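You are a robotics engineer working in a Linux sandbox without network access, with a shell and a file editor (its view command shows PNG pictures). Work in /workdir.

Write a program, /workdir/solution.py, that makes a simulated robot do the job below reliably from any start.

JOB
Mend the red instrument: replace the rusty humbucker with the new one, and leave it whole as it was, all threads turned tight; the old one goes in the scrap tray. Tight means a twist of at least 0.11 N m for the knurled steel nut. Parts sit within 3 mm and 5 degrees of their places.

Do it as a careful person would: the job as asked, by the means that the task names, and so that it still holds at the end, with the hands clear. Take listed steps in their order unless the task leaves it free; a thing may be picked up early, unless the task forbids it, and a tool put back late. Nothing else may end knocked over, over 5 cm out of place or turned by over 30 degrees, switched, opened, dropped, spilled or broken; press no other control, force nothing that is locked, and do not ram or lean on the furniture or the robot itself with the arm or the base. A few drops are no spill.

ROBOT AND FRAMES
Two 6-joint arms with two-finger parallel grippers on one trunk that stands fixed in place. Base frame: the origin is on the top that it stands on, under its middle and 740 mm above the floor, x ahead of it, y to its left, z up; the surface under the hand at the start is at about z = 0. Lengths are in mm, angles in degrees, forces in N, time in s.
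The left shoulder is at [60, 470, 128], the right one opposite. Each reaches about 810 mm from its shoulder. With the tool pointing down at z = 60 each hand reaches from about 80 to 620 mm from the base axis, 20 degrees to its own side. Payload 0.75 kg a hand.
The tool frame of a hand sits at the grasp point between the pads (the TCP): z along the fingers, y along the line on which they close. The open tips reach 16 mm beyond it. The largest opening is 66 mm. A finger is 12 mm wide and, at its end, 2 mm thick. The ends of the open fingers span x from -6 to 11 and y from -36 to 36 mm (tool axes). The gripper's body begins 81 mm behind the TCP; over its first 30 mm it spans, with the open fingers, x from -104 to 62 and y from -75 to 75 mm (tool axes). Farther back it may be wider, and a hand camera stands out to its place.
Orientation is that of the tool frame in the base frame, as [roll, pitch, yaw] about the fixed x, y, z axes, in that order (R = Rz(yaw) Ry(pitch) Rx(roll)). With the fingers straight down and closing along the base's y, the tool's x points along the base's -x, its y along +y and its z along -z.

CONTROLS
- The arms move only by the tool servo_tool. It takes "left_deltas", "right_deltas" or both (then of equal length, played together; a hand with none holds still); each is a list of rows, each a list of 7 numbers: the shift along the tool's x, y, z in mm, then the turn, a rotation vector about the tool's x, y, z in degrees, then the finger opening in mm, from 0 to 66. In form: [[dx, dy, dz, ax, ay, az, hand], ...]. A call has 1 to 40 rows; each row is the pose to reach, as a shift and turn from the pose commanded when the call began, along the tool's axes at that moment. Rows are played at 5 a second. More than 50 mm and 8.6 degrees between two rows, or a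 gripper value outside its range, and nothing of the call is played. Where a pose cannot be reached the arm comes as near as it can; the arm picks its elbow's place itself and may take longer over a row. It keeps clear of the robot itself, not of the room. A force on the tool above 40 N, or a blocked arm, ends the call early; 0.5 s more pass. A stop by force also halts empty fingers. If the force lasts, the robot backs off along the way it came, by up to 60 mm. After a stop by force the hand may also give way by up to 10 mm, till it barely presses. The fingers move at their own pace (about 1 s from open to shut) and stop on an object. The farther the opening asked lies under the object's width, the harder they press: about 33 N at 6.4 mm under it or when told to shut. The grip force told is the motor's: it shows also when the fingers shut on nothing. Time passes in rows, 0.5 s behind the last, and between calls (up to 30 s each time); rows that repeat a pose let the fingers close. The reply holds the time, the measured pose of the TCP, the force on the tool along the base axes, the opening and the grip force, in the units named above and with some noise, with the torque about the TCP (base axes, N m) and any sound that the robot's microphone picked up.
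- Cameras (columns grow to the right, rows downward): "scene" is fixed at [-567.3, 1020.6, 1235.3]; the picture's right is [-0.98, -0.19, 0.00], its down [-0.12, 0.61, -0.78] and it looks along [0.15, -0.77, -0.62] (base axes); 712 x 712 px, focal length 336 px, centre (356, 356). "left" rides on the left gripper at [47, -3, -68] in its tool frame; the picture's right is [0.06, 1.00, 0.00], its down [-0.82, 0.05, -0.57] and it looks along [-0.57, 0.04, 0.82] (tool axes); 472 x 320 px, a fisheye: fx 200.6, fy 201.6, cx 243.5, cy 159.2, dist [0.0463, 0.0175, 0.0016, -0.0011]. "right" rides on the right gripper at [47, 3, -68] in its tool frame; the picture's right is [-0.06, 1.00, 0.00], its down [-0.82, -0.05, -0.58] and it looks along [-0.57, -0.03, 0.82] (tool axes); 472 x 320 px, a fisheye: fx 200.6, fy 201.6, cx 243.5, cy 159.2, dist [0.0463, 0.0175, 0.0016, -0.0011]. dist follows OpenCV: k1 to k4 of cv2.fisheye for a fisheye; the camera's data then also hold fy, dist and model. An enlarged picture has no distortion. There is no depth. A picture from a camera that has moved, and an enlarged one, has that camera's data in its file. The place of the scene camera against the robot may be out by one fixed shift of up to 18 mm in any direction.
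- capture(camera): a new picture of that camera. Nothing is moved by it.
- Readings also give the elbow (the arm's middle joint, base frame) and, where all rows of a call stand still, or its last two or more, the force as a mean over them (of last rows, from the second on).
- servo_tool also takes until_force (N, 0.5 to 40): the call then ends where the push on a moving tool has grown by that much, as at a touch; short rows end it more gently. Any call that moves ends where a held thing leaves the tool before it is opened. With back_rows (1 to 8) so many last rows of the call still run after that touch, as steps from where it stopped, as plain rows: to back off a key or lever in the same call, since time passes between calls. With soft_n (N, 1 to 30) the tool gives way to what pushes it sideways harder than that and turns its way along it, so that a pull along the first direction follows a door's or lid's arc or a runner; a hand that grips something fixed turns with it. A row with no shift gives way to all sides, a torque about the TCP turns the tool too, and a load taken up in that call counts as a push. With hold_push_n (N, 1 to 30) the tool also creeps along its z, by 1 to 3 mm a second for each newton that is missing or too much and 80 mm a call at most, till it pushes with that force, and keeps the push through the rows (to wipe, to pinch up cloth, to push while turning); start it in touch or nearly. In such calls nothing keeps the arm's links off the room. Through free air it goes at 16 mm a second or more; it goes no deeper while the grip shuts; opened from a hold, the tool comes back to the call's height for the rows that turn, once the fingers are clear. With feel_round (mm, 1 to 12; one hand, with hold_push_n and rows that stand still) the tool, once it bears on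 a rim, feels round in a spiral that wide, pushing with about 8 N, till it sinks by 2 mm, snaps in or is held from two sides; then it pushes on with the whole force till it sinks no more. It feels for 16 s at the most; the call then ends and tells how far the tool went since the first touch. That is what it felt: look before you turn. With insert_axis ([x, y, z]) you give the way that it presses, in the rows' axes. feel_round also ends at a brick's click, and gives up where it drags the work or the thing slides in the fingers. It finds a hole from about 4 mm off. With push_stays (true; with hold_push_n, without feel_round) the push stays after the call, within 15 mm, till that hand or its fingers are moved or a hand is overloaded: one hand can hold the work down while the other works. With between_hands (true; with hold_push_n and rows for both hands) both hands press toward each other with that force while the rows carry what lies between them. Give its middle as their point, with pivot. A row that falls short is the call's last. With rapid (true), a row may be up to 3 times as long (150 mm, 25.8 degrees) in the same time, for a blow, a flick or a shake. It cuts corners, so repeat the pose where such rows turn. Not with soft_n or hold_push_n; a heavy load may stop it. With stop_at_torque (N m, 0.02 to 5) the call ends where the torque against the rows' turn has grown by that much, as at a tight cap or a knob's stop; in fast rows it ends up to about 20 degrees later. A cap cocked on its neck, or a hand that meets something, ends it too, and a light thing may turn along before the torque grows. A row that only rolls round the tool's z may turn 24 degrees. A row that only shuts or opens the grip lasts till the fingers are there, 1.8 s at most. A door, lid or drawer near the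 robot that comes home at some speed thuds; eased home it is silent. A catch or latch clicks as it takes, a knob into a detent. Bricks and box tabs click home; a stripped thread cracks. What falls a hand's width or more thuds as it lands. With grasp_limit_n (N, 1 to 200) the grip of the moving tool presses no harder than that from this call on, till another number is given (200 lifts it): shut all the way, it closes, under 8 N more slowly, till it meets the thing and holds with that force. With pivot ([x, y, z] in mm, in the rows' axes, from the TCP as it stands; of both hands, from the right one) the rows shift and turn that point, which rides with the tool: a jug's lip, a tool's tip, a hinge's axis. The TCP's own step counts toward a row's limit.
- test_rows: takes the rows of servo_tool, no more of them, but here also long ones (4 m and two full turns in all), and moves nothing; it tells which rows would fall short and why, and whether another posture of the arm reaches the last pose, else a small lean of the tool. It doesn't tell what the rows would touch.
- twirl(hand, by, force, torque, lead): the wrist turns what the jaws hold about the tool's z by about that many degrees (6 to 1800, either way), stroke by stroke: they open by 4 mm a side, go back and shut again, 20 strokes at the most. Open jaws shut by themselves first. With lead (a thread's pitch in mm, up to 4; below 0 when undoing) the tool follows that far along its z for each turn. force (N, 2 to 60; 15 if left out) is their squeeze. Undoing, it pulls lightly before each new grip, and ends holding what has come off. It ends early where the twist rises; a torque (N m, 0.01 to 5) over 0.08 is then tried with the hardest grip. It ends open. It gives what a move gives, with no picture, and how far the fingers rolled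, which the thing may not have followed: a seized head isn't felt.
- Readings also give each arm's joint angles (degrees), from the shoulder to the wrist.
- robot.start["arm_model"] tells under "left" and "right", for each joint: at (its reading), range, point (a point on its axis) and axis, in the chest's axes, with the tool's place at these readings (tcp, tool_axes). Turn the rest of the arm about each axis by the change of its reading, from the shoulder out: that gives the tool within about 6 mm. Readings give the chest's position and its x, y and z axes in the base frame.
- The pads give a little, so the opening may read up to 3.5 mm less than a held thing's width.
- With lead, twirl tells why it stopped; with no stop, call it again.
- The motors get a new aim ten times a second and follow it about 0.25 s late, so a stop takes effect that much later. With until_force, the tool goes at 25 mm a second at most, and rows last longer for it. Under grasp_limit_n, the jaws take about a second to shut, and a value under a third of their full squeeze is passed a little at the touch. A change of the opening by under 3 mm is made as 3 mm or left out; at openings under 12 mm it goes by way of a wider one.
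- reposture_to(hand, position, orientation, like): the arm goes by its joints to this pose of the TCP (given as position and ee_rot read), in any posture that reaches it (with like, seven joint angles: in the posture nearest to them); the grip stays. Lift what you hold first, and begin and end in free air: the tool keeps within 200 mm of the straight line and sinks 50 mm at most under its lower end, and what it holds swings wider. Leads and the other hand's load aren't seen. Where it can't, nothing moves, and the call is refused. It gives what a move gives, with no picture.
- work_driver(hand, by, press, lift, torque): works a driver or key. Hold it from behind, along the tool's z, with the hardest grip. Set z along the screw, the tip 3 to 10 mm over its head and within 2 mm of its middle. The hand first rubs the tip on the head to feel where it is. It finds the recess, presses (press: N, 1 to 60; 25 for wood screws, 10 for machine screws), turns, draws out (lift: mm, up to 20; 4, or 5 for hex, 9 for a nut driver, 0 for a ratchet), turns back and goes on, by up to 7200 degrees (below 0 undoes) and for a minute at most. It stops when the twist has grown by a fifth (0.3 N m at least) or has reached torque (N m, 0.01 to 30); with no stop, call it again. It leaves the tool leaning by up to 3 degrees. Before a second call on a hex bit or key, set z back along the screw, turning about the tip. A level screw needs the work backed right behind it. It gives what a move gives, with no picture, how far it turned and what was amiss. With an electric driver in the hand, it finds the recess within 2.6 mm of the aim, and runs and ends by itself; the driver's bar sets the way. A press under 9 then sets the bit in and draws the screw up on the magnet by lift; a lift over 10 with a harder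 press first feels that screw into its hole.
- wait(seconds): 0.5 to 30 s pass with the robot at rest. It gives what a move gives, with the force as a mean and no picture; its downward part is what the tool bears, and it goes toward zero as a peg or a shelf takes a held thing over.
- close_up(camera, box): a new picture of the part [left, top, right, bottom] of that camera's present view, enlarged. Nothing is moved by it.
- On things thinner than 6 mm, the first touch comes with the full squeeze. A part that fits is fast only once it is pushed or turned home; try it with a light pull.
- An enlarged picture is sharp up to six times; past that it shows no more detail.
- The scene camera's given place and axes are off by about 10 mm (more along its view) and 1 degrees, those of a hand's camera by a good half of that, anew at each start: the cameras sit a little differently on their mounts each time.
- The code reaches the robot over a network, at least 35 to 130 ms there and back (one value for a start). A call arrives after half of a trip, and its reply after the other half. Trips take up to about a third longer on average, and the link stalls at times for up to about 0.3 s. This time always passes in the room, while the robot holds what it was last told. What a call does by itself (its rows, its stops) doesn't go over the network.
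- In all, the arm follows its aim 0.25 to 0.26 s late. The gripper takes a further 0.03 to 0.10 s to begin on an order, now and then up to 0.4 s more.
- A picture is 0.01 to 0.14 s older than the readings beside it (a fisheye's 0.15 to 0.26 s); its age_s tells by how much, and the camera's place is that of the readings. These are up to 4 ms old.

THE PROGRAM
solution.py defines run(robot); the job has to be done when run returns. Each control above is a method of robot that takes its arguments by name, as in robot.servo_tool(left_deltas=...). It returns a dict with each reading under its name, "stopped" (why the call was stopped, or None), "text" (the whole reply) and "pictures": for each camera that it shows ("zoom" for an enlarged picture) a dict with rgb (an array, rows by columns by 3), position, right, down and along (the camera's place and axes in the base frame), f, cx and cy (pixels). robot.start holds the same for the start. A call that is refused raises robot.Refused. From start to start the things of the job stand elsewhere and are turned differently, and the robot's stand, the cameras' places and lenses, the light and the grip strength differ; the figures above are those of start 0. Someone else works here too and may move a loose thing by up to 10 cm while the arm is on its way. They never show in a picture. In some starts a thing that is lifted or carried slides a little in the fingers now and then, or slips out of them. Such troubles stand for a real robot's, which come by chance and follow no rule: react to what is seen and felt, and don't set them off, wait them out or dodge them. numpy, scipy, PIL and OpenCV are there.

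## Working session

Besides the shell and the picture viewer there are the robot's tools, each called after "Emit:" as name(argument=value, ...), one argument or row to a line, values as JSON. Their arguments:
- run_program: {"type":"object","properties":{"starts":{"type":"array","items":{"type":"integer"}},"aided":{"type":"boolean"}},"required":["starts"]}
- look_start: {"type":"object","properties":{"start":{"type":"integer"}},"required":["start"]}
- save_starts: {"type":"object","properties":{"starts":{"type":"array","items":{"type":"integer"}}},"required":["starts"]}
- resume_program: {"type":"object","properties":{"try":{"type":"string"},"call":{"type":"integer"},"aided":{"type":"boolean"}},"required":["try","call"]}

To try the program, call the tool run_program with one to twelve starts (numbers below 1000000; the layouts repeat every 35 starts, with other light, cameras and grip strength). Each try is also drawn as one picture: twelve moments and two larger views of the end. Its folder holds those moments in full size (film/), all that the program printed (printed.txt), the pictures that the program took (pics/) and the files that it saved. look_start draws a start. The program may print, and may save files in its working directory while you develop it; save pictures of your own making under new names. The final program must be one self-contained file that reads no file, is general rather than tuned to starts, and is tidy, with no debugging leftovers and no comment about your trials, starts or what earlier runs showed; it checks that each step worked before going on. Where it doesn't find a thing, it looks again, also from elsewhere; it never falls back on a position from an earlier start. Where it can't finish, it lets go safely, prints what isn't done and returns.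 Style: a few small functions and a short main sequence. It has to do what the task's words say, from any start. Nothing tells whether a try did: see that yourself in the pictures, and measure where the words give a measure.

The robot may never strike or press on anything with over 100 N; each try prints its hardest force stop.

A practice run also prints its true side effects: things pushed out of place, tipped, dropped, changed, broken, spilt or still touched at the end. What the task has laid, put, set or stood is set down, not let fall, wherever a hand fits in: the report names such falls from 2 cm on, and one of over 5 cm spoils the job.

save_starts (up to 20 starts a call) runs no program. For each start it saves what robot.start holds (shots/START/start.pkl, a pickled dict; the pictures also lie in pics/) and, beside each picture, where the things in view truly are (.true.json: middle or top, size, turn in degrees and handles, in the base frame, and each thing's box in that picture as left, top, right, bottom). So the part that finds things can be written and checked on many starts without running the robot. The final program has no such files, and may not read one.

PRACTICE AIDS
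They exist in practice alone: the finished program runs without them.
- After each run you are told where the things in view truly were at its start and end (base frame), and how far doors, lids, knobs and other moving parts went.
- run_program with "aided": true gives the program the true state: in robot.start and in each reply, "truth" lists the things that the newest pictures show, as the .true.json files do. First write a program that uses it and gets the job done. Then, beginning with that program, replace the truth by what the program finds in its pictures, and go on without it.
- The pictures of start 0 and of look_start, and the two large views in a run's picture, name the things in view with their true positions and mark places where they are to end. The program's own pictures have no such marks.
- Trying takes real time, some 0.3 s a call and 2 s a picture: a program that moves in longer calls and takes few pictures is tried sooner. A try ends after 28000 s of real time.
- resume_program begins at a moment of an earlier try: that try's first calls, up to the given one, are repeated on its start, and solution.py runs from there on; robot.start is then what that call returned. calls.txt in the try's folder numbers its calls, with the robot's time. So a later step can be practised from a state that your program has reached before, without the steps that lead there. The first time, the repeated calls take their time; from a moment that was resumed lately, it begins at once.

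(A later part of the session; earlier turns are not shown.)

Emit:
run_program(
  starts=[0,3],
  aided=true,
)

```text
start 0: the program ran to its end; ended at 637 s after 876 calls; force stops 0; side effects: none; picture: runs/076_start0/film.png
truly, at the start (base frame, mm): new humbucker middle [169.0, -265.0, 14.0], turned 145.0 degrees; scratch plate middle [349.0, 17.0, 58.0], turned -90.0 degrees; knurled steel nut middle [277.0, 65.0, 56.0], turned -90.0 degrees; dome knob middle [277.0, 65.0, 71.0], turned -90.0 degrees; rusty humbucker middle [366.0, -13.0, 50.0], turned -90.0 degrees; scrap tray top [319.0, -349.0, 4.0], turned -81.0 degrees; bass neck middle [415.0, 566.0, 13.0], turned -90.0 degrees; scrap tray middle [319.0, -349.0, 15.0], turned -81.0 degrees; bass tuner middle [204.0, 440.0, 28.0], turned -88.0 degrees; bass tuner middle [201.0, 555.0, 28.0], turned -94.0 degrees; bass tuner middle [202.0, 325.0, 28.0], turned -92.0 degrees; folded teal t-shirt middle [324.0, -648.0, 31.0], turned -89.0 degrees; folded teal t-shirt middle [327.0, -644.0, 10.0], turned -91.0 degrees; bass tuner middle [204.0, 670.0, 28.0], turned -87.0 degrees; leaflet middle [606.0, 757.0, 133.0], turned -90.0 degrees; leaflet middle [616.0, -102.0, 133.0], turned -93.0 degrees
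truly, at the end (base frame, mm): new humbucker middle [125.0, -312.0, 14.0], turned -26.0 degrees; scratch plate middle [349.0, 17.0, 58.0], turned -90.0 degrees; knurled steel nut middle [277.0, 65.0, 56.0], turned -90.0 degrees; dome knob middle [277.0, 65.0, 71.0], turned -90.0 degrees; rusty humbucker middle [366.0, -13.0, 50.0], turned -90.0 degrees; scrap tray top [321.0, -349.0, 4.0], turned -81.0 degrees; scrap tray middle [321.0, -349.0, 15.0], turned -81.0 degrees; bass tuner middle [202.0, 325.0, 28.0], turned -92.0 degrees; folded teal t-shirt middle [324.0, -648.0, 31.0], turned -89.0 degrees; bass tuner middle [204.0, 440.0, 28.0], turned -88.0 degrees; folded teal t-shirt middle [327.0, -644.0, 10.0], turned -91.0 degrees; bass neck middle [415.0, 566.0, 13.0], turned -90.0 degrees; bass tuner middle [201.0, 555.0, 28.0], turned -94.0 degrees; leaflet middle [616.0, -102.0, 133.0], turned -93.0 degrees

start 3: the program ran to its end; ended at 481 s after 485 calls; force stops 0; side effects: new humbucker is still touched; picture: runs/076_start3/film.png
truly, at the start (base frame, mm): new humbucker middle [237.0, -276.0, 14.0], turned 84.0 degrees; scratch plate middle [349.0, 17.0, 58.0], turned -90.0 degrees; knurled steel nut middle [277.0, 65.0, 56.0], turned -90.0 degrees; knurled steel nut middle [270.0, 15.0, 56.0], turned -90.0 degrees; knurled steel nut middle [266.0, -33.0, 56.0], turned -90.0 degrees; dome knob middle [277.0, 65.0, 71.0], turned -90.0 degrees; dome knob middle [270.0, 15.0, 71.0], turned -90.0 degrees; rusty humbucker middle [366.0, -13.0, 50.0], turned -90.0 degrees; scrap tray top [375.0, -360.0, 4.0], turned -89.0 degrees; scrap tray middle [375.0, -360.0, 15.0], turned -89.0 degrees; leaflet middle [620.0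, -174.0, 133.0], turned -87.0 degrees; bass tuner middle [202.0, 325.0, 28.0], turned -92.0 degrees
truly, at the end (base frame, mm): new humbucker middle [217.0, -286.0, 118.0], turned -44.0 degrees; scratch plate middle [349.0, 17.0, 58.0], turned -90.0 degrees; knurled steel nut middle [266.0, -33.0, 56.0], turned -90.0 degrees; dome knob middle [277.0, 65.0, 71.0], turned -90.0 degrees; dome knob middle [270.0, 15.0, 71.0], turned -90.0 degrees; rusty humbucker middle [366.0, -13.0, 50.0], turned -90.0 degrees; scrap tray top [375.0, -360.0, 4.0], turned -89.0 degrees; scrap tray middle [375.0, -360.0, 15.0], turned -89.0 degrees; bass tuner middle [202.0, 325.0, 28.0], turned -92.0 degrees; bass tuner middle [204.0, 440.0, 28.0], turned -88.0 degrees; bass neck middle [415.0, 566.0, 13.0], turned -90.0 degrees; bass tuner middle [201.0, 555.0, 28.0], turned -94.0 degrees; folded teal t-shirt middle [324.0, -648.0, 31.0], turned -89.0 degrees; folded teal t-shirt middle [327.0, -644.0, 10.0], turned -91.0 degrees; leaflet middle [620.0, -174.0, 133.0], turned -87.0 degrees
```

```bash
cd /workdir; ls; cat dl.sh; wc -l dev/*; ./dl.sh 076_start0 220 | tail -80
```

```text
__pycache__
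b1.py
b2.py
b3.py
b4.py
b5.py
ba1.pkl
ba2.pkl
ba3.pkl
bf.py
build.sh
dev
dev_043b
dev_046
dev_049
dev_050
dev_052
dev_055
dev_061
dev_066
dev_069
dev_072
dl.sh
drops.sh
ed.py
f1.pkl
f1.py
f1init.pkl
final.sh
fitlib.py
fs.py
geo.py
j1.py
j2.py
j3.py
k1.py
k2.py
k3.py
k4.py
l2.py
lay.py
lm.py
m.png
m2.png
mock.py
mont.py
o.py
p1.pkl
p1.py
p2.pkl
p2.py
p2m.py
p3.pkl
p3.py
p4.pkl
p4.py
p5.py
p6.py
p7.py
p8.pkl
p8.py
pfit.py
pics
pl.py
pm.py
pr.sh
q1.py
q10.py
q11.py
q12.py
q13.py
q14.py
q15.py
q16.py
q17.py
q17_knob.pkl
q17_new.pkl
q18.py
q19.py
q2.py
q20.py
q21.py
q21_knob.pkl
q21_new.pkl
q21_nut.pkl
q21_rusty.pkl
q22.py
q23.py
q24.py
q25.py
q26.py
q27.py
q3.py
q4.py
q5.py
q6.py
q7.py
q8.py
q9.py
r1.pkl
r1.py
res.py
rings.pkl
rp.py
runs
s1.py
sh.py
shots
sm.sh
solution.py
st.sh
start0
t5.py
tdrop.py
tdrop2.py
top.py
tr.py
u1.pkl
u1.py
unused.py
#!/bin/bash
grep 'HELD\|DROPPED\|^Trying\|^Beginning\|> search\|choose_grasp\|FAILED\|FINISHED\|free_spot' runs/$1/printed.txt | sed 's/  */ /g; s/\.0\b//g; s/ mid \[[^]]*\]//' | cut -c1-${2:-150}
   368 dev/a_geo.py
   353 dev/b_hand.py
   247 dev/b_hand_old.py
   201 dev/c_model.py
    26 dev/c_model_old.py
   150 dev/d_find.py
   635 dev/e_job.py
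    40 dev/t1.py
    59 dev/t10.py
   115 dev/t11.py
    27 dev/t12.py
    39 dev/t2.py
    77 dev/t3.py
   115 dev/t4.py
   153 dev/t5.py
    13 dev/t6.py
    34 dev/t7.py
    44 dev/t8.py
    42 dev/t9.py
    65 dev/x0.py
   141 dev/z_debug.py
  2944 total
 > search scrap tray [ 316.8 -358.5 -6.7 8.2 0.3] true [([319, -349, 15], -81, 0, [0, 30])]
 > search new humbucker [ 164.8 -269.5 -1.8 53.7 0.6] true [([169, -265, 14], 145, 0, [0, 27])]
HELD? truth [([169, -265, 14], 145, 0, [0, 27])]
 > choose_grasp [ 164.8 -269.5 -1.8 53.7 0.6] [ 0. 0. 0. 0. 0. -0.] 49.4
HELD at call 93 [([169, -264, 115], 144, 0, [101, 128])]
 > search new humbucker [ 222.4 -295.5 18.3 50.7 86.2] true [([215, -293, 19], -179, 90, [0, 38])]
DROPPED at call 206
HELD? truth [([215, -293, 19], -179, 90, [0, 38])]
 > choose_grasp [ 222.4 -295.5 18.3 50.7 86.2] [ 0. -24. -20.5 90. -0. -0. ] 37.4
 > free_spot [ 199.2 -336.3 13.9 48.8 47. ]
Trying again: the new humbucker does not lie as it was set down
 > search new humbucker [ 201. -341.5 25.5 -129.9 175. ] true []
HELD? truth []
 > choose_grasp [ 201. -341.5 25.5 -129.9 175. ] [ -0. -0.36 -41. 179. -0. -0. ] 49.4
 > free_spot [ 144.5 -331.4 29.5 -131.2 120. ]
Trying again: the new humbucker does not lie as it was set down
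 > search new humbucker [ 126.4 -314.9 25.1 -127.8 178.1] true [([132, -313, 14], -37, 180, [0, 27])]
HELD? truth [([132, -313, 14], -37, 180, [0, 27])]
 > choose_grasp [ 126.4 -314.9 25.1 -127.8 178.1] [ -0. -0.36 -41. 179. 0. 0. ] 49.4
 > free_spot [ 196. -350. 26. -181.2 180. ]
Trying again: the new humbucker slipped out of the fingers
 > search new humbucker [ 127.9 -316. 25.5 -127.4 177.8] true []
HELD? truth []
 > choose_grasp [ 127.9 -316. 25.5 -127.4 177.8] [ 0. -0.36 -41. 179. 0. -0. ] 49.4
 > free_spot [ 196. -350. 26. -181.2 180. ]
HELD? truth [([200, -346, 14], -90, 180, [0, 27])]
 > choose_grasp [ 195. -350.6 22.3 -181.4 175.4] [ -0. -0.36 -41. 179. -0. -0. ] 49.4
 > free_spot [ 196. -350. 26. -181.2 180. ]
HELD? truth []
 > choose_grasp [ 193.6 -351.1 24.5 -181.2 178.2] [ 0. -0.36 -41. 179. -0. -0. ] 49.4
 > free_spot [ 144.5 -331.4 29.5 -131.2 120. ]
Trying again: the new humbucker does not lie as it was set down
 > search new humbucker [ 125.3 -314.4 16.2 60.9 177.5] true [([125, -312, 14], -26, 180, [0, 27])]
FAILED drop enough || 2.67 times; it has an f, cx and cy of its own ['run', 'carry_out', 't_drop', 'carry_out', '<lambda>', 'handle', 'pick_up', 'cg']
```

```bash
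cd /workdir; cat dev/e_job.py | head -330
```

```text
# ---------------------------------------------------------------- handling parts

TIGHT = 0.115                       # N m
NUT_GRIP = PLATE_TOP + 4.1          # the fingertips' height for turning a nut, well clear of the plate
FRICTION_TORQUE = 0.025             # what the turning wrist reads without a load
TURNS = (0, 50, -50, 100, -100, 150, -150)          # the headings in which a part may be set down


class Bench:
    """The two hands, the instrument's pose G, and the loose parts."""

    def __init__(self, robot):
        self.left, self.right = self.hands = [Hand(robot, side) for side in ("left", "right")]
        self.left.team = self.right.team = self.hands
        self.G, self.model = None, closed_model
        self.plate, self.rusty, self.new, self.tray = map(replace, (COVER, RUSTY, NEW, TRAY))
        self.clutter = covered([])                  # where unknown things stand on the mat
        self.barred = covered([])                   # where setting a part down has failed
        self.nuts, self.knobs = [replace(NUT) for _ in POSTS], [replace(KNOB) for _ in POSTS[:2]]

    def fix(self, hand, views=None):
        return hand.fix(self.model, self.G, views)

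    def hand_for(self, part):
        """The left hand, or the right one where the part lies too far for it; the other is kept away."""
        far = norm(part.pose[:2, 3] - self.left.pivots[1, :2]) > 560
        hand, other = self.hands[::-1] if far else self.hands
        rest(other)
        return hand

    def lying(self, but=None):
        """The parts that are known to lie somewhere."""
        parts = [self.plate, self.rusty, self.new, self.tray, *self.nuts, *self.knobs]
        return [part for part in parts if part.pose is not None and part not in (but, self.left.part, self.right.part)]

    def obstacles(self, but=None):
        return [*[part.outline() for part in self.lying(but) if part is not self.tray],
                *[apply(self.tray.pose, top) for top in TRAY_WALLS],
                *[apply(self.G, top) for top in (BODY, *SHAFTS, *FITTINGS)]]

    def floor(self):
        """A map of the height at which things come to rest."""
        return covered([apply(self.G, BODY)]) * BODY_TOP

    def search(self, hand, part):
        """Find a part from above, beginning where it was seen last."""
        hunt = Hunt(self, part)
        hand.rise()
        here = [hand.pose] if hunt.last and norm(hand.pose[:2, 3] - hunt.near) < 90 else []
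        for lookout in [*here, *lookouts(hand, hunt.near)]:
            hand.travel(lookout, None if hand.part else 66)
            views = hand.look_around()
            self.fix(hand, views)
            hunt.scan(hand, views)
            if hunt.score > SURE:
                break
        if hunt.found is None:
            raise Failed(f"the {part.name} is nowhere to be seen")
        part.leads = (*part.leads, hunt.found)
        reverse = part in self.nuts and hunt.found[:3, 2] @ part.pose[:3, 2] < 0    # a nut's two faces look alike
        part.pose = part.turned_over(hunt.found) if reverse else hunt.found

    def suits(self, hand, part, goal):
        """Whether the hand has room at this pose over the mat, and reaches a little beyond it."""
        points = apply(goal, hand_shape(30))
        crowded = at(self.clutter, points[points[:, 2] < 65]).any() or clearance(points, self.obstacles(part)) < 4
        return not crowded and hand.can_reach(shift(z=-15) @ goal)

    def bare_mat(self, hand, part, near):
        """Where the mat is seen to be bare, or to bear only this part; what else stands on it is noted as clutter."""
        views = hand.look_around()
        self.fix(hand, views)
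        rgb, taken = top_view(views, 0), covered([*self.obstacles(part), self.tray.outline()])
        seen, hue = ~widened(~rgb.any(-1), 1), cv2.blur(rgb / (rgb.sum(-1, keepdims=True) + 1), (3, 3))
        bare = norm(hue - np.median(hue[seen & ~taken & near], axis=0), axis=-1) < 0.05
        if part is not hand.part:
            bare |= widened(shadow(apply(part.pose, part.hull), views[0].camera[:3, 3]), 4)
        self.clutter = np.where(seen, ~bare & ~taken, self.clutter)
        return seen & bare & ~taken

    def free_spot(self, hand, part, grasp):
        """A pose on the bare mat where a part that is held so can be set down, and then taken again."""
        wish = apply(self.G, (-120, 190, 0) if hand is self.left else (-140, -330, 0))[:2]
        detour = norm(GRID - wish, axis=-1) + 1.5 * np.maximum(180 - GRID[..., 0], 0)     # cramped near the trunk
        bare = covered([])
        for k, lookout in enumerate(lookouts(hand, wish)):
            hand.travel(lookout)
            bare |= self.bare_mat(hand, part, detour < 150)
            places = clearings(bare, max(part.width + 16, 38), np.where(self.barred, np.inf, detour), 230)
            for (posture, onward), place, turn in product(righted(part, grasp)[:k + 1], places, TURNS):
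                spot = shift(*place) @ spin(z=heading(self.G) + turn)
                if self.suits(hand, part, spot @ posture @ grasp) and self.suits(hand, part, spot @ onward):
                    return spot @ posture
        raise Failed("there is no free spot on the mat")

    def choose_grasp(self, hand, part):
        """The plainest grasp of a loose part that is in reach and has room for the fingers."""
        def awkwardness(way):
            points = apply(way[2], hand_shape(part.width + 12))
            return way[0] + 4 * (part.round and at(self.clutter, points[abs(points[:, 2] - 45) < 20]).any())

        hull, obstacles = apply(part.pose, part.hull), self.obstacles(part)
        ways = sorted(grasps(part, max(hull[:, 2].min(), at(self.floor(), hull.mean(0)))), key=awkwardness)
        for need in (4.0, 1.0, -2.0):
            for _, lying, goal in ways:
                for opening in part.span(inv(lying) @ goal) + np.array([12, 9]):
                    if clearance(apply(goal, hand_shape(opening)), obstacles) > need and hand.can_reach(goal):
                        part.pose = lying
                        return inv(lying) @ goal, opening
        raise Lost(f"the {part.name} lies out of the {hand.side} hand's reach")

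    def approach(self, hand, part, grasp, opening):
        """Bring the open fingers round a part, looking again on the way."""
        depth = TIP - apply(inv(grasp), part.hull)[:, 2].min()
        for back, doubt in ((60, 9), (min(depth, 14) + 8, 3)):
            hand.travel(part.pose @ grasp @ shift(z=-back), opening)
            if part.pose[2, 3] + part.top > BODY_TOP:
                self.fix(hand)
            seen = hand.see(part, part.pose, doubt)
            if seen is None:
                raise Lost(f"the {part.name} is not where it was")
            part.pose = seen
        hand.reach(part.pose @ grasp, (1.0, 1.5))

    def take(self, hand, part, grasp, opening):
        self.approach(hand, part, grasp, opening)
        excess = hand.grip(0) - part.span(grasp)
        held = inv(hand.pose) @ part.pose
        across = held[:3, abs(held[1, :3]).argmax()]
        skew, middle = swing(across * np.sign(across[1]), (0, 1, 0)), apply(held, part.middle)
        if not -2.5 < excess < 2.5 + norm(skew) / 8:
            raise Lost(f"the fingers missed the {part.name}")
        if excess < 1 and part is not self.plate:   # the fingers have centred it and lie flat on its flanks
            held = nudge(np.r_[0, -middle[1], 0, skew], middle) @ held
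        hand.part, hand.held, part.leads = part, held, ()
        hand.move(shift(z=30) @ hand.pose, pace=3)
        if part is not self.plate:
            hand.see_held()
        if part in self.knobs:
            notice_bore(hand)

    def unscrew(self, hand, nut):
        """Turn a nut off its post, stroke by stroke, and lift it clear."""
        for height in (100, 72):
            hand.travel(nut.seat @ shift(z=height - 54) @ nut.grasp, 28)
            if not self.fix(hand):
                raise Failed("the instrument is not where it was")
        hand.reach(nut.seat @ shift(z=2) @ nut.grasp, (1, 1.5))
        home = hand.joints[5]
        for stroke in range(12):
            hand.part = None
            regrip(hand, nut.seat[:2, 3], -165)
            hand.roll(165, rise=0.9)
            hand.part, hand.held = nut, inv(nut.grasp)
            if stroke > 5 and hand.feel(shift(z=9) @ hand.pose, 12):
                hand.feel(shift(z=22) @ hand.pose, 12)
                hand.roll(home)
                return hand.see_held()
        hand.part = None
        raise Failed("the nut does not come off its thread")

    def pick_up(self, hand, part):
        """Take a part by its plain grasp; where it lies badly for that, first move it to a free spot."""
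        if part is self.plate:
            return self.take(hand, part, part.grasp, part.width + 14)
        if part in self.nuts and part.pose[2, 2] > 0 and norm(offset(part.seat, part.pose)[:3] * (1, 1, 0.3)) < 3.5:
            return self.unscrew(hand, part)
        for _ in range(6):
            grasp, opening = self.choose_grasp(hand, part)
            if part is self.rusty or norm(offset(grasp, part.grasp) * (1, 1, 0.4, 1, 1, 1)) < 1.5:
                return self.take(hand, part, grasp, opening)
            spot = self.free_spot(hand, part, grasp)
            self.take(hand, part, grasp, opening)
            self.set_down(hand, spot)
        raise Lost(f"the {part.name} cannot be taken squarely")

    def release(self, hand):
        """Open the fingers and draw them back."""
        if hand.part:
            hand.part.pose = hand.pose @ hand.held
        hand.part = None
        if hand.opening < 10:
            hand.grip(min(hand.gap + 11, 66))
            if raised(hand.pose)[2, 3] > hand.pose[2, 3] + 15:
                with suppress(Blocked):
                    hand.move(hand.pose @ shift(z=-40), pace=10)

    def set_down(self, hand, spot):
        part, goal = hand.part, spot @ inv(hand.held)
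        hand.travel(shift(z=30) @ goal)
        if hand.feel(shift(z=-20) @ goal, 6) or offset(goal, hand.pose)[2] > 15:
            self.barred |= norm(GRID - spot[:2, 3], axis=-1) < 40
            raise Blocked(f"the {part.name} cannot be set down there")
        self.release(hand)
        seen = hand.see(part, part.settled(part.pose), 4 + slant(part.pose) / 6)
        if seen is None or slant(seen) > 15:
            raise Lost(f"the {part.name} does not lie as it was set down")
        part.pose = seen

    def handle(self, hand, part, deliver, delivered=lambda: False):
        """Take a part and deliver it; whenever it gets away, find it and begin again."""
        for attempt in range(6):
            try:
                if hand.part is part:
                    hand.rise()
                    if part not in (self.plate, self.rusty) and hand.holds_askew():
                        self.set_down(hand, self.free_spot(hand, part, inv(hand.held)))
                elif attempt:
                    self.release(hand)
                    self.search(hand, part)
                    if delivered():
                        return
                    if part.round and self.hand_for(part) is not hand:
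                        break
                if hand.part is not part:
                    self.pick_up(hand, part)
                return deliver()
            except (Lost, Blocked) as trouble:
                print("Trying again:", trouble)
        raise Lost(f"the {hand.side} hand does not get hold of the {part.name}")

    def check_seated(self, hand, part):
        for doubt in (2, 4):
            seen = hand.see(part, part.seat, doubt)
            miss = np.inf if seen is None else abs(offset(part.seat, seen)[:3]) / (3, 3, part.slack)
            if np.max(miss) < 1:
                part.pose = seen
                return
            hand.move(shift(z=25) @ hand.pose)
            self.fix(hand)
        raise Lost(f"the {part.name} does not sit in its place")

    def lay_out(self, G):
        """Note where the instrument stands, with each of its parts in place."""
        self.G = G
        seats = [np.eye(4), PICKUP_SEAT, *[shift(*post, PLATE_TOP) for post in POSTS],
                 *[shift(*post, KNOB_SEAT) for post in POSTS[:2]]]
        for part, seat in zip([self.plate, self.rusty, *self.nuts, *self.knobs], seats):
            part.pose = part.seat = G @ seat
        self.new.seat = self.rusty.seat


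class Hunt:
    """The search for one part: where it is likely to lie, and the best match so far."""

    def __init__(self, bench, part):
        self.part, self.last = part, [] if part.pose is None else [part.pose]
        self.near = apply(part.pose, part.middle)[:2] if self.last else np.array([260, -260])
        self.others = [other for other in bench.lying(part) if other not in (bench.plate, bench.tray)]
        self.floor, self.fitted = bench.floor(), covered([apply(bench.G, top) for top in FITTINGS])
        self.chance = 1 / (1 + (norm(GRID - self.near, axis=-1) / 120) ** 2) if self.last else self.floor == 0
        self.score, self.found = 0.6 * SURE, None

    def merit(self, match):
        part, M = self.part, match.pose
        if any(other.model is part.model and part.distance(other.pose, M) < 12 for other in self.others):
            return 0
        middle, aslant = apply(M, part.middle), ramp(slant(M), 6, 14)
        misled = sum(part.distance(lead, M) < 9 and lead[:3, 2] @ M[:3, 2] > 0.8 for lead in part.leads)
        return match.evidence * at(self.chance, middle) ** 0.15 - 0.5 * (misled + aslant) - at(self.fitted, middle)

    def scan(self, hand, views):
        """Take a close look at each of the likely places in these views."""
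        part, height = self.part, self.floor + 0.7 * np.ptp(self.part.hull[:, 2])
        taken = self.fitted | covered([other.outline() for other in self.others])
        allowed = self.chance * ~taken * View(hand.lens, hand.pose @ hand.eye).shows(relief(height))
        for M in self.last + [*likely_places(top_view(views, height), part, allowed, 10)]:
            for _ in range(2):                      # once more from a promising match, which may be a mirror image
                ways = postures(part, M, at(self.floor, apply(M, part.middle)))
                match = max(hand.match(part, ways, 8, 10 if self.last else 3), key=self.merit)
                if self.merit(match) <= self.score:
                    break
                self.score, self.found = self.merit(match), match.pose
                M = match.pose
            if self.score > 1.2 * SURE:
                return


@dataclass
class Insertion:
    """Lowering the held part onto its seat."""
    bench: Bench
    hand: Hand
    seat: np.ndarray
    entry: int                      # so far above the seat it is still free
    watcher: Hand = None            # the other hand, where that has to do the looking
    point: tuple = (0, 0, 0)        # the point of the part that is aimed

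    def observe(self):
        if not self.watcher:
            self.bench.fix(self.hand)
        self.hand.see_held(self.watcher)

    def goal(self, height):
        return shift(z=height) @ self.seat @ inv(self.hand.held)

    def miss(self):
        return offset(self.seat @ shift(*self.point), self.hand.pose @ self.hand.held @ shift(*self.point))

    def seated(self):
        return norm(self.miss()[:2]) < 3 and self.miss()[2] < self.hand.part.slack

    def lower(self):
        """Aim, and go down step by step until the part is in or catches on a rim."""
        hand = self.hand
        for height, within in ((self.entry + 4, (1.5, 2.5)), (self.entry, (0.7, 1.5))):
            hand.reach(self.goal(height), within, apply(hand.held, self.point))
            self.observe()
        for height in range(self.entry - 7, 2, -7):
            hand.home_in(self.goal(height), (0.9, 2), apply(hand.held, self.point))
            hand.see_held(self.watcher)
            if self.miss()[2] > height + 3.5 or norm(self.miss()[3:5]) > 4:
                return
        hand.feel(self.goal(-1), 8)

    def press_home(self, feel_round):
        """Press the part lightly onto its seat; True if it is then seen to be there."""
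        upright = (self.hand.aim[:3, :3].T @ (0, 0, -1)).tolist()
        if feel_round and not self.seated():
            self.hand.press(5, feel_round=3, insert_axis=upright)
        if not self.seated():
            return False
        self.hand.press(5, insert_axis=upright)
        self.hand.see_held(self.watcher)
        return self.seated()

    def run(self):
        hand = self.hand
```

```bash
cd /workdir; cat dev/e_job.py | tail -n +331
```

```text
        hand.travel(self.goal(self.entry + 22))
        self.observe()
        for attempt in range(6):
            if not self.watcher and hand.holds_askew():
                raise Blocked(f"the {hand.part.name} has turned in the fingers")
            self.lower()
            if self.press_home(feel_round=attempt > 0):
                return
            hand.move(shift(z=self.entry + 6 - self.miss()[2]) @ hand.pose, pace=4)
            hand.see_held(self.watcher)
        raise Blocked(f"the {hand.part.name} does not go into its place")


def rest(hand):
    goal = down((300, 260 if hand.side == "left" else -280, 220))
    if norm(offset(hand.pose, goal)) > 30:
        hand.travel(goal)


def regrip(hand, axis, angle, ahead=0.0):
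    """Turn the open fingers back to this wrist angle and shut them on the nut, so far ahead of the TCP."""
    for _ in range(3):
        for step, amount, slack in ((hand.grip, 28, 3.0), (hand.roll, angle, 1.3)):
            before = hand.joints
            step(amount)
            hand.sag[1:3] -= 0.5 * (hand.joints - before)[1:3]  # how the free arm creeps tells its sag
            goal = down((*axis, NUT_GRIP + TIP), heading(hand.pose)) @ shift(x=-ahead)
            miss = offset(hand.pose, goal)
            if norm(miss[:2]) > slack or not -slack < miss[2] < 1.5:
                hand.reach(goal, (1, 1.3))
        found = abs(hand.grip(0) - NUT.width) < 2.5
        if found and abs(offset(hand.pose, goal)[2]) < 1.7:
            return
    if not found:
        raise Lost("the nut is not on its post")


def notice_bore(hand):
    """Tell the ends of a held knob apart: the rim of its bore is sharp, the reflections in its dome are blurred."""
    knob, M = hand.part, hand.pose @ hand.part.turned_over(hand.held)
    if unit(apply(inv(hand.held), hand.eye[:3, 3]) - knob.middle)[2] < 0.45:
        return
    view = hand.look(apply(M, knob.hull), 20, knob)
    M = knob.fit(view, M, (3,) * 6, 25).pose
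    rings = view.colours(np.array([apply(M, circle(0, radius)[0]) for radius in np.arange(2.2, 4.8, 0.1)])).mean(-1)
    steps = abs(rings[2:] - rings[:-2])
    if np.median(steps.max(0) / (np.median(steps, 0) + 2)) > 3:
        hand.held = inv(hand.pose) @ M
        raise Blocked("the knob is upside down")


def tighten(hand, resists):
    """One stroke onward, in small steps once the nut resists; returns the twist that it took."""
    twists, taken = [0.0], 0.0
    crept = slipped = 0                                         # how far the pads have rolled off the nut, and round it
    with suppress(Blocked):
        while hand.joints[5] > -153 and -3 < crept < 1 and slipped < 80 and taken < 1.6 * TIGHT:
            before, step = hand.pose, 4 if resists or max(twists[-4:]) > 0.06 else 12
            hand.roll(hand.joints[5] - step, rise=-step / 360)
            twists.append(hand.readings["wrist_torque"][2] - FRICTION_TORQUE)
            taken = max(taken, np.mean(twists[-2:]))
            crept += (inv(before) @ hand.pose)[0, 3] * (step == 4)
            slipped += step * (taken > TIGHT)
    return taken


def screw_down(hand, axis):
    """Turn a nut down its thread; returns the twist that it took in two strokes running."""
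    for _ in range(5):
        regrip(hand, axis, 165)
        hand.roll(-165, rise=-0.9)
    twists = [0.0]
    while len(twists) < 9 and min(twists[-2:]) < 1.3 * TIGHT:
        regrip(hand, axis, 165, ahead=1.3)
        twists.append(tighten(hand, twists[-1] > TIGHT))
    return min(twists[-2:])


# ---------------------------------------------------------------- the steps of the job

def calibrate_cameras(bench):
    for hand in bench.hands:
        rest(hand)
        for lean in (0, 20, -15):
            hand.move(hand.pose @ spin(y=-lean))
            if hand.calibrate():
                break
        else:
            raise Failed(f"the {hand.side} camera does not show the fingers")


def survey(hand, M):
    """The instrument's pose with its heading taken from a move along it, since the wrist may read degrees out."""
    ends = []
    for place in ((-90, 170, 170), (-90, 40, 150)):
        hand.travel(M @ down(place))
        if not hand.fix(closed_model, M):
            return None
        ends.append((hand.read[:3, 3], hand.pose[:3, 3]))
    (read, seen), (read_to, seen_to) = ends
    turn = np.degrees(np.angle(complex(*(read_to - read)[:2]) / complex(*(seen_to - seen)[:2])))
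    correction = nudge(np.r_[(read_to - seen_to)[:2], 0, 0, 0, turn], seen_to)
    hand.error = offset(hand.read, correction @ hand.pose)
    return correction @ M


def find_instrument(bench):
    hand = bench.left
    for lookout in lookouts(hand, (360, 60)):
        hand.travel(lookout)
        views = hand.look_around()
        places = likely_places(top_view(views, PLATE_TOP), COVER, 1, 2)
        M = next((M for M in places if hand.fix(closed_model, M, views)), None)
        if M is not None and (G := survey(hand, M)) is not None:
            return bench.lay_out(G)
    raise Failed("the red instrument is nowhere to be seen")


def find_supplies(bench):
    rest(bench.left)
    bench.search(bench.right, bench.tray)
    bench.search(bench.right, bench.new)


def take_off(bench, part):
    """Take a knob or a nut off its post and set it on the mat."""
    hand = bench.hand_for(part)
    spot = bench.free_spot(hand, part, part.grasp)
    bench.handle(hand, part, lambda: bench.set_down(hand, spot))


def pull_knob(bench, k):
    take_off(bench, bench.knobs[k])


def undo_nut(bench, k):
    take_off(bench, bench.nuts[k])


def lift_plate(bench):
    hand = bench.left

    def hold_aside():
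        bench.model = open_model
        hand.travel(bench.G @ shift(-40, 210, 64) @ inv(hand.held))
    rest(bench.right)
    bench.handle(hand, bench.plate, hold_aside)


def scrap_rusty(bench):
    hand, tray = bench.right, bench.tray

    def spot_in_tray():
        tray.pose[2, 3] = 0                         # one picture tells its depth poorly, but it stands on the mat
        turn = min(tray.turns, key=lambda turn: abs(wrap(heading(tray.pose) + turn + 90)))
        return tray.pose @ spin(z=turn) @ hand.part.laid(down((0, 0, 0)) @ hand.held, np.array([0, -12, 4]))

    def into_tray():
        for _ in range(4):
            hand.travel(raised(spot_in_tray() @ inv(hand.held)))
            expected, seen = tray.pose, hand.see(tray, tray.pose, 9)
            if seen is None:
                bench.search(hand, tray)
                continue
            tray.pose = seen
            if tray.distance(expected, seen) < 20:
                return bench.set_down(hand, spot_in_tray())
        raise Failed("the scrap tray does not stay put")

    def lies_in_tray():
        seen = hand.see(tray, tray.pose, 9)
        if seen is None or slant(bench.rusty.pose) > 10:
            return False
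        hull = apply(bench.rusty.pose, bench.rusty.hull)
        return hull[:, 2].min() < 20 and abs(apply(inv(seen), hull.mean(0))[:2]).max() < 55
    bench.handle(hand, bench.rusty, into_tray, lies_in_tray)


def fit_new(bench):
    hand = bench.right

    def into_cavity():
        Insertion(bench, hand, bench.new.seat, 17).run()
        bench.release(hand)
        bench.fix(hand)
        bench.check_seated(hand, bench.new)
    bench.handle(hand, bench.new, into_cavity)


def refit_plate(bench):
    hand, watcher = bench.left, bench.right
    for place in ((-126, -117, 170), (-110, -140, 190), (-140, -100, 160)):
        watcher.travel(bench.G @ down(place, 60), 66)
        watcher.anchor()
        if bench.fix(watcher):
            break
    else:
        raise Failed("the instrument is not where it was")

    def onto_posts():
        Insertion(bench, hand, bench.G, 29, watcher, (*POSTS[1], PLATE_TOP)).run()
        bench.release(hand)
        bench.check_seated(watcher, bench.plate)
    bench.handle(hand, bench.plate, onto_posts)
    bench.model = closed_model


def do_up_nut(bench, k):
    hand, nut = bench.hand_for(bench.nuts[k]), bench.nuts[k]

    def onto_thread():
        Insertion(bench, hand, shift(z=5) @ nut.seat, 20 if k < 2 else 8).run()
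        *axis, height = (hand.pose @ hand.held)[:3, 3]
        home, hand.part, nut.pose = hand.joints[5], None, nut.seat
        twist = screw_down(hand, axis) if height > PLATE_TOP + 2.3 else 0
        hand.anchor()
        if twist < TIGHT:
            hand.part, hand.held = nut, inv(nut.grasp)
            if hand.feel(shift(z=30) @ hand.pose, 12):
                hand.held = nut.turned_over(hand.held)
                raise Blocked("the nut does not take the thread, so it is upside down")
            bench.release(hand)
            raise Lost(f"the nut took a twist of only {twist:.2f} N m")
        bench.release(hand)
        hand.roll(home)
        bench.fix(hand)
        bench.check_seated(hand, nut)
    bench.handle(hand, nut, onto_thread)


def push_knob_on(bench, k):
    hand, knob = bench.hand_for(bench.knobs[k]), bench.knobs[k]
    knob.seat = shift(*bench.nuts[k].pose[:2, 3], KNOB_SEAT) @ spin(z=heading(bench.G))

    def onto_shaft():
        Insertion(bench, hand, shift(z=0.5) @ knob.seat, 15).run()
        bench.release(hand)
        bench.fix(hand)
        bench.check_seated(hand, knob)
        top = shift(*knob.pose[:2, 3], KNOB_SEAT + knob.top) @ down((2.5, 0, TIP), heading(bench.G))
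        for force in (23, 28, 30):
            hand.move(shift(z=12) @ top, 6)
            hand.reach(shift(z=4) @ top, (1, 2))
            hand.feel(shift(z=-3) @ top, 6)
            snapped = "heard" in hand.press(force, 2)["text"]
            hand.move(shift(z=25) @ top, pace=10)
            if snapped:
                hand.grip(30)
                bench.fix(hand)
                return bench.check_seated(hand, knob)
        raise Failed("the knob does not snap home")
    bench.handle(hand, knob, onto_shaft)


def clear_hands(bench):
    for hand in bench.hands:
        rest(hand)


STEPS = [("calibrate the hands' cameras", calibrate_cameras),
         ("find the instrument", find_instrument),
         ("find the scrap tray and the new humbucker", find_supplies),
         *[(f"pull knob {k + 1} off", pull_knob, k) for k in range(2)],
         *[(f"undo nut {k + 1}", undo_nut, k) for k in range(3)],
         ("lift the scratch plate", lift_plate),
         ("lay the rusty humbucker in the scrap tray", scrap_rusty),
         ("set the new humbucker in", fit_new),
         ("put the scratch plate back", refit_plate),
         *[(f"do nut {k + 1} up tight", do_up_nut, k) for k in range(3)],
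         *[(f"push knob {k + 1} on", push_knob_on, k) for k in range(2)],
         ("clear the hands", clear_hands)]


def carry_out(bench, step, *arguments):
    """Do a step; begin it again if a hand meets something or loses its load on the way."""
    for _ in range(3):
        try:
            return step(bench, *arguments)
        except (Lost, Blocked) as trouble:
            print("Beginning the step again:", trouble)
    step(bench, *arguments)


def let_go(bench, hand):
    """Lower what the hand holds until it rests, open the fingers and draw back."""
    with suppress(Failed, hand.robot.Refused):
        if hand.part:
            height = apply(hand.pose @ hand.held, hand.part.hull)[:, 2].min()
            hand.feel(shift(z=-height - 10) @ hand.pose, 8)
    with suppress(Failed, hand.robot.Refused):
        bench.release(hand)
        hand.rise()


def run(robot):
    bench = Bench(robot)
    for k, (_, *step) in enumerate(STEPS):
        try:
            carry_out(bench, *step)
        except (Failed, robot.Refused) as trouble:
            for hand in bench.hands:
                let_go(bench, hand)
            print(f"Stopped: {trouble}. Not done:", "; ".join(name for name, *_ in STEPS[k:]))
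            return
    print("The humbucker is replaced and the instrument is whole again.")
```

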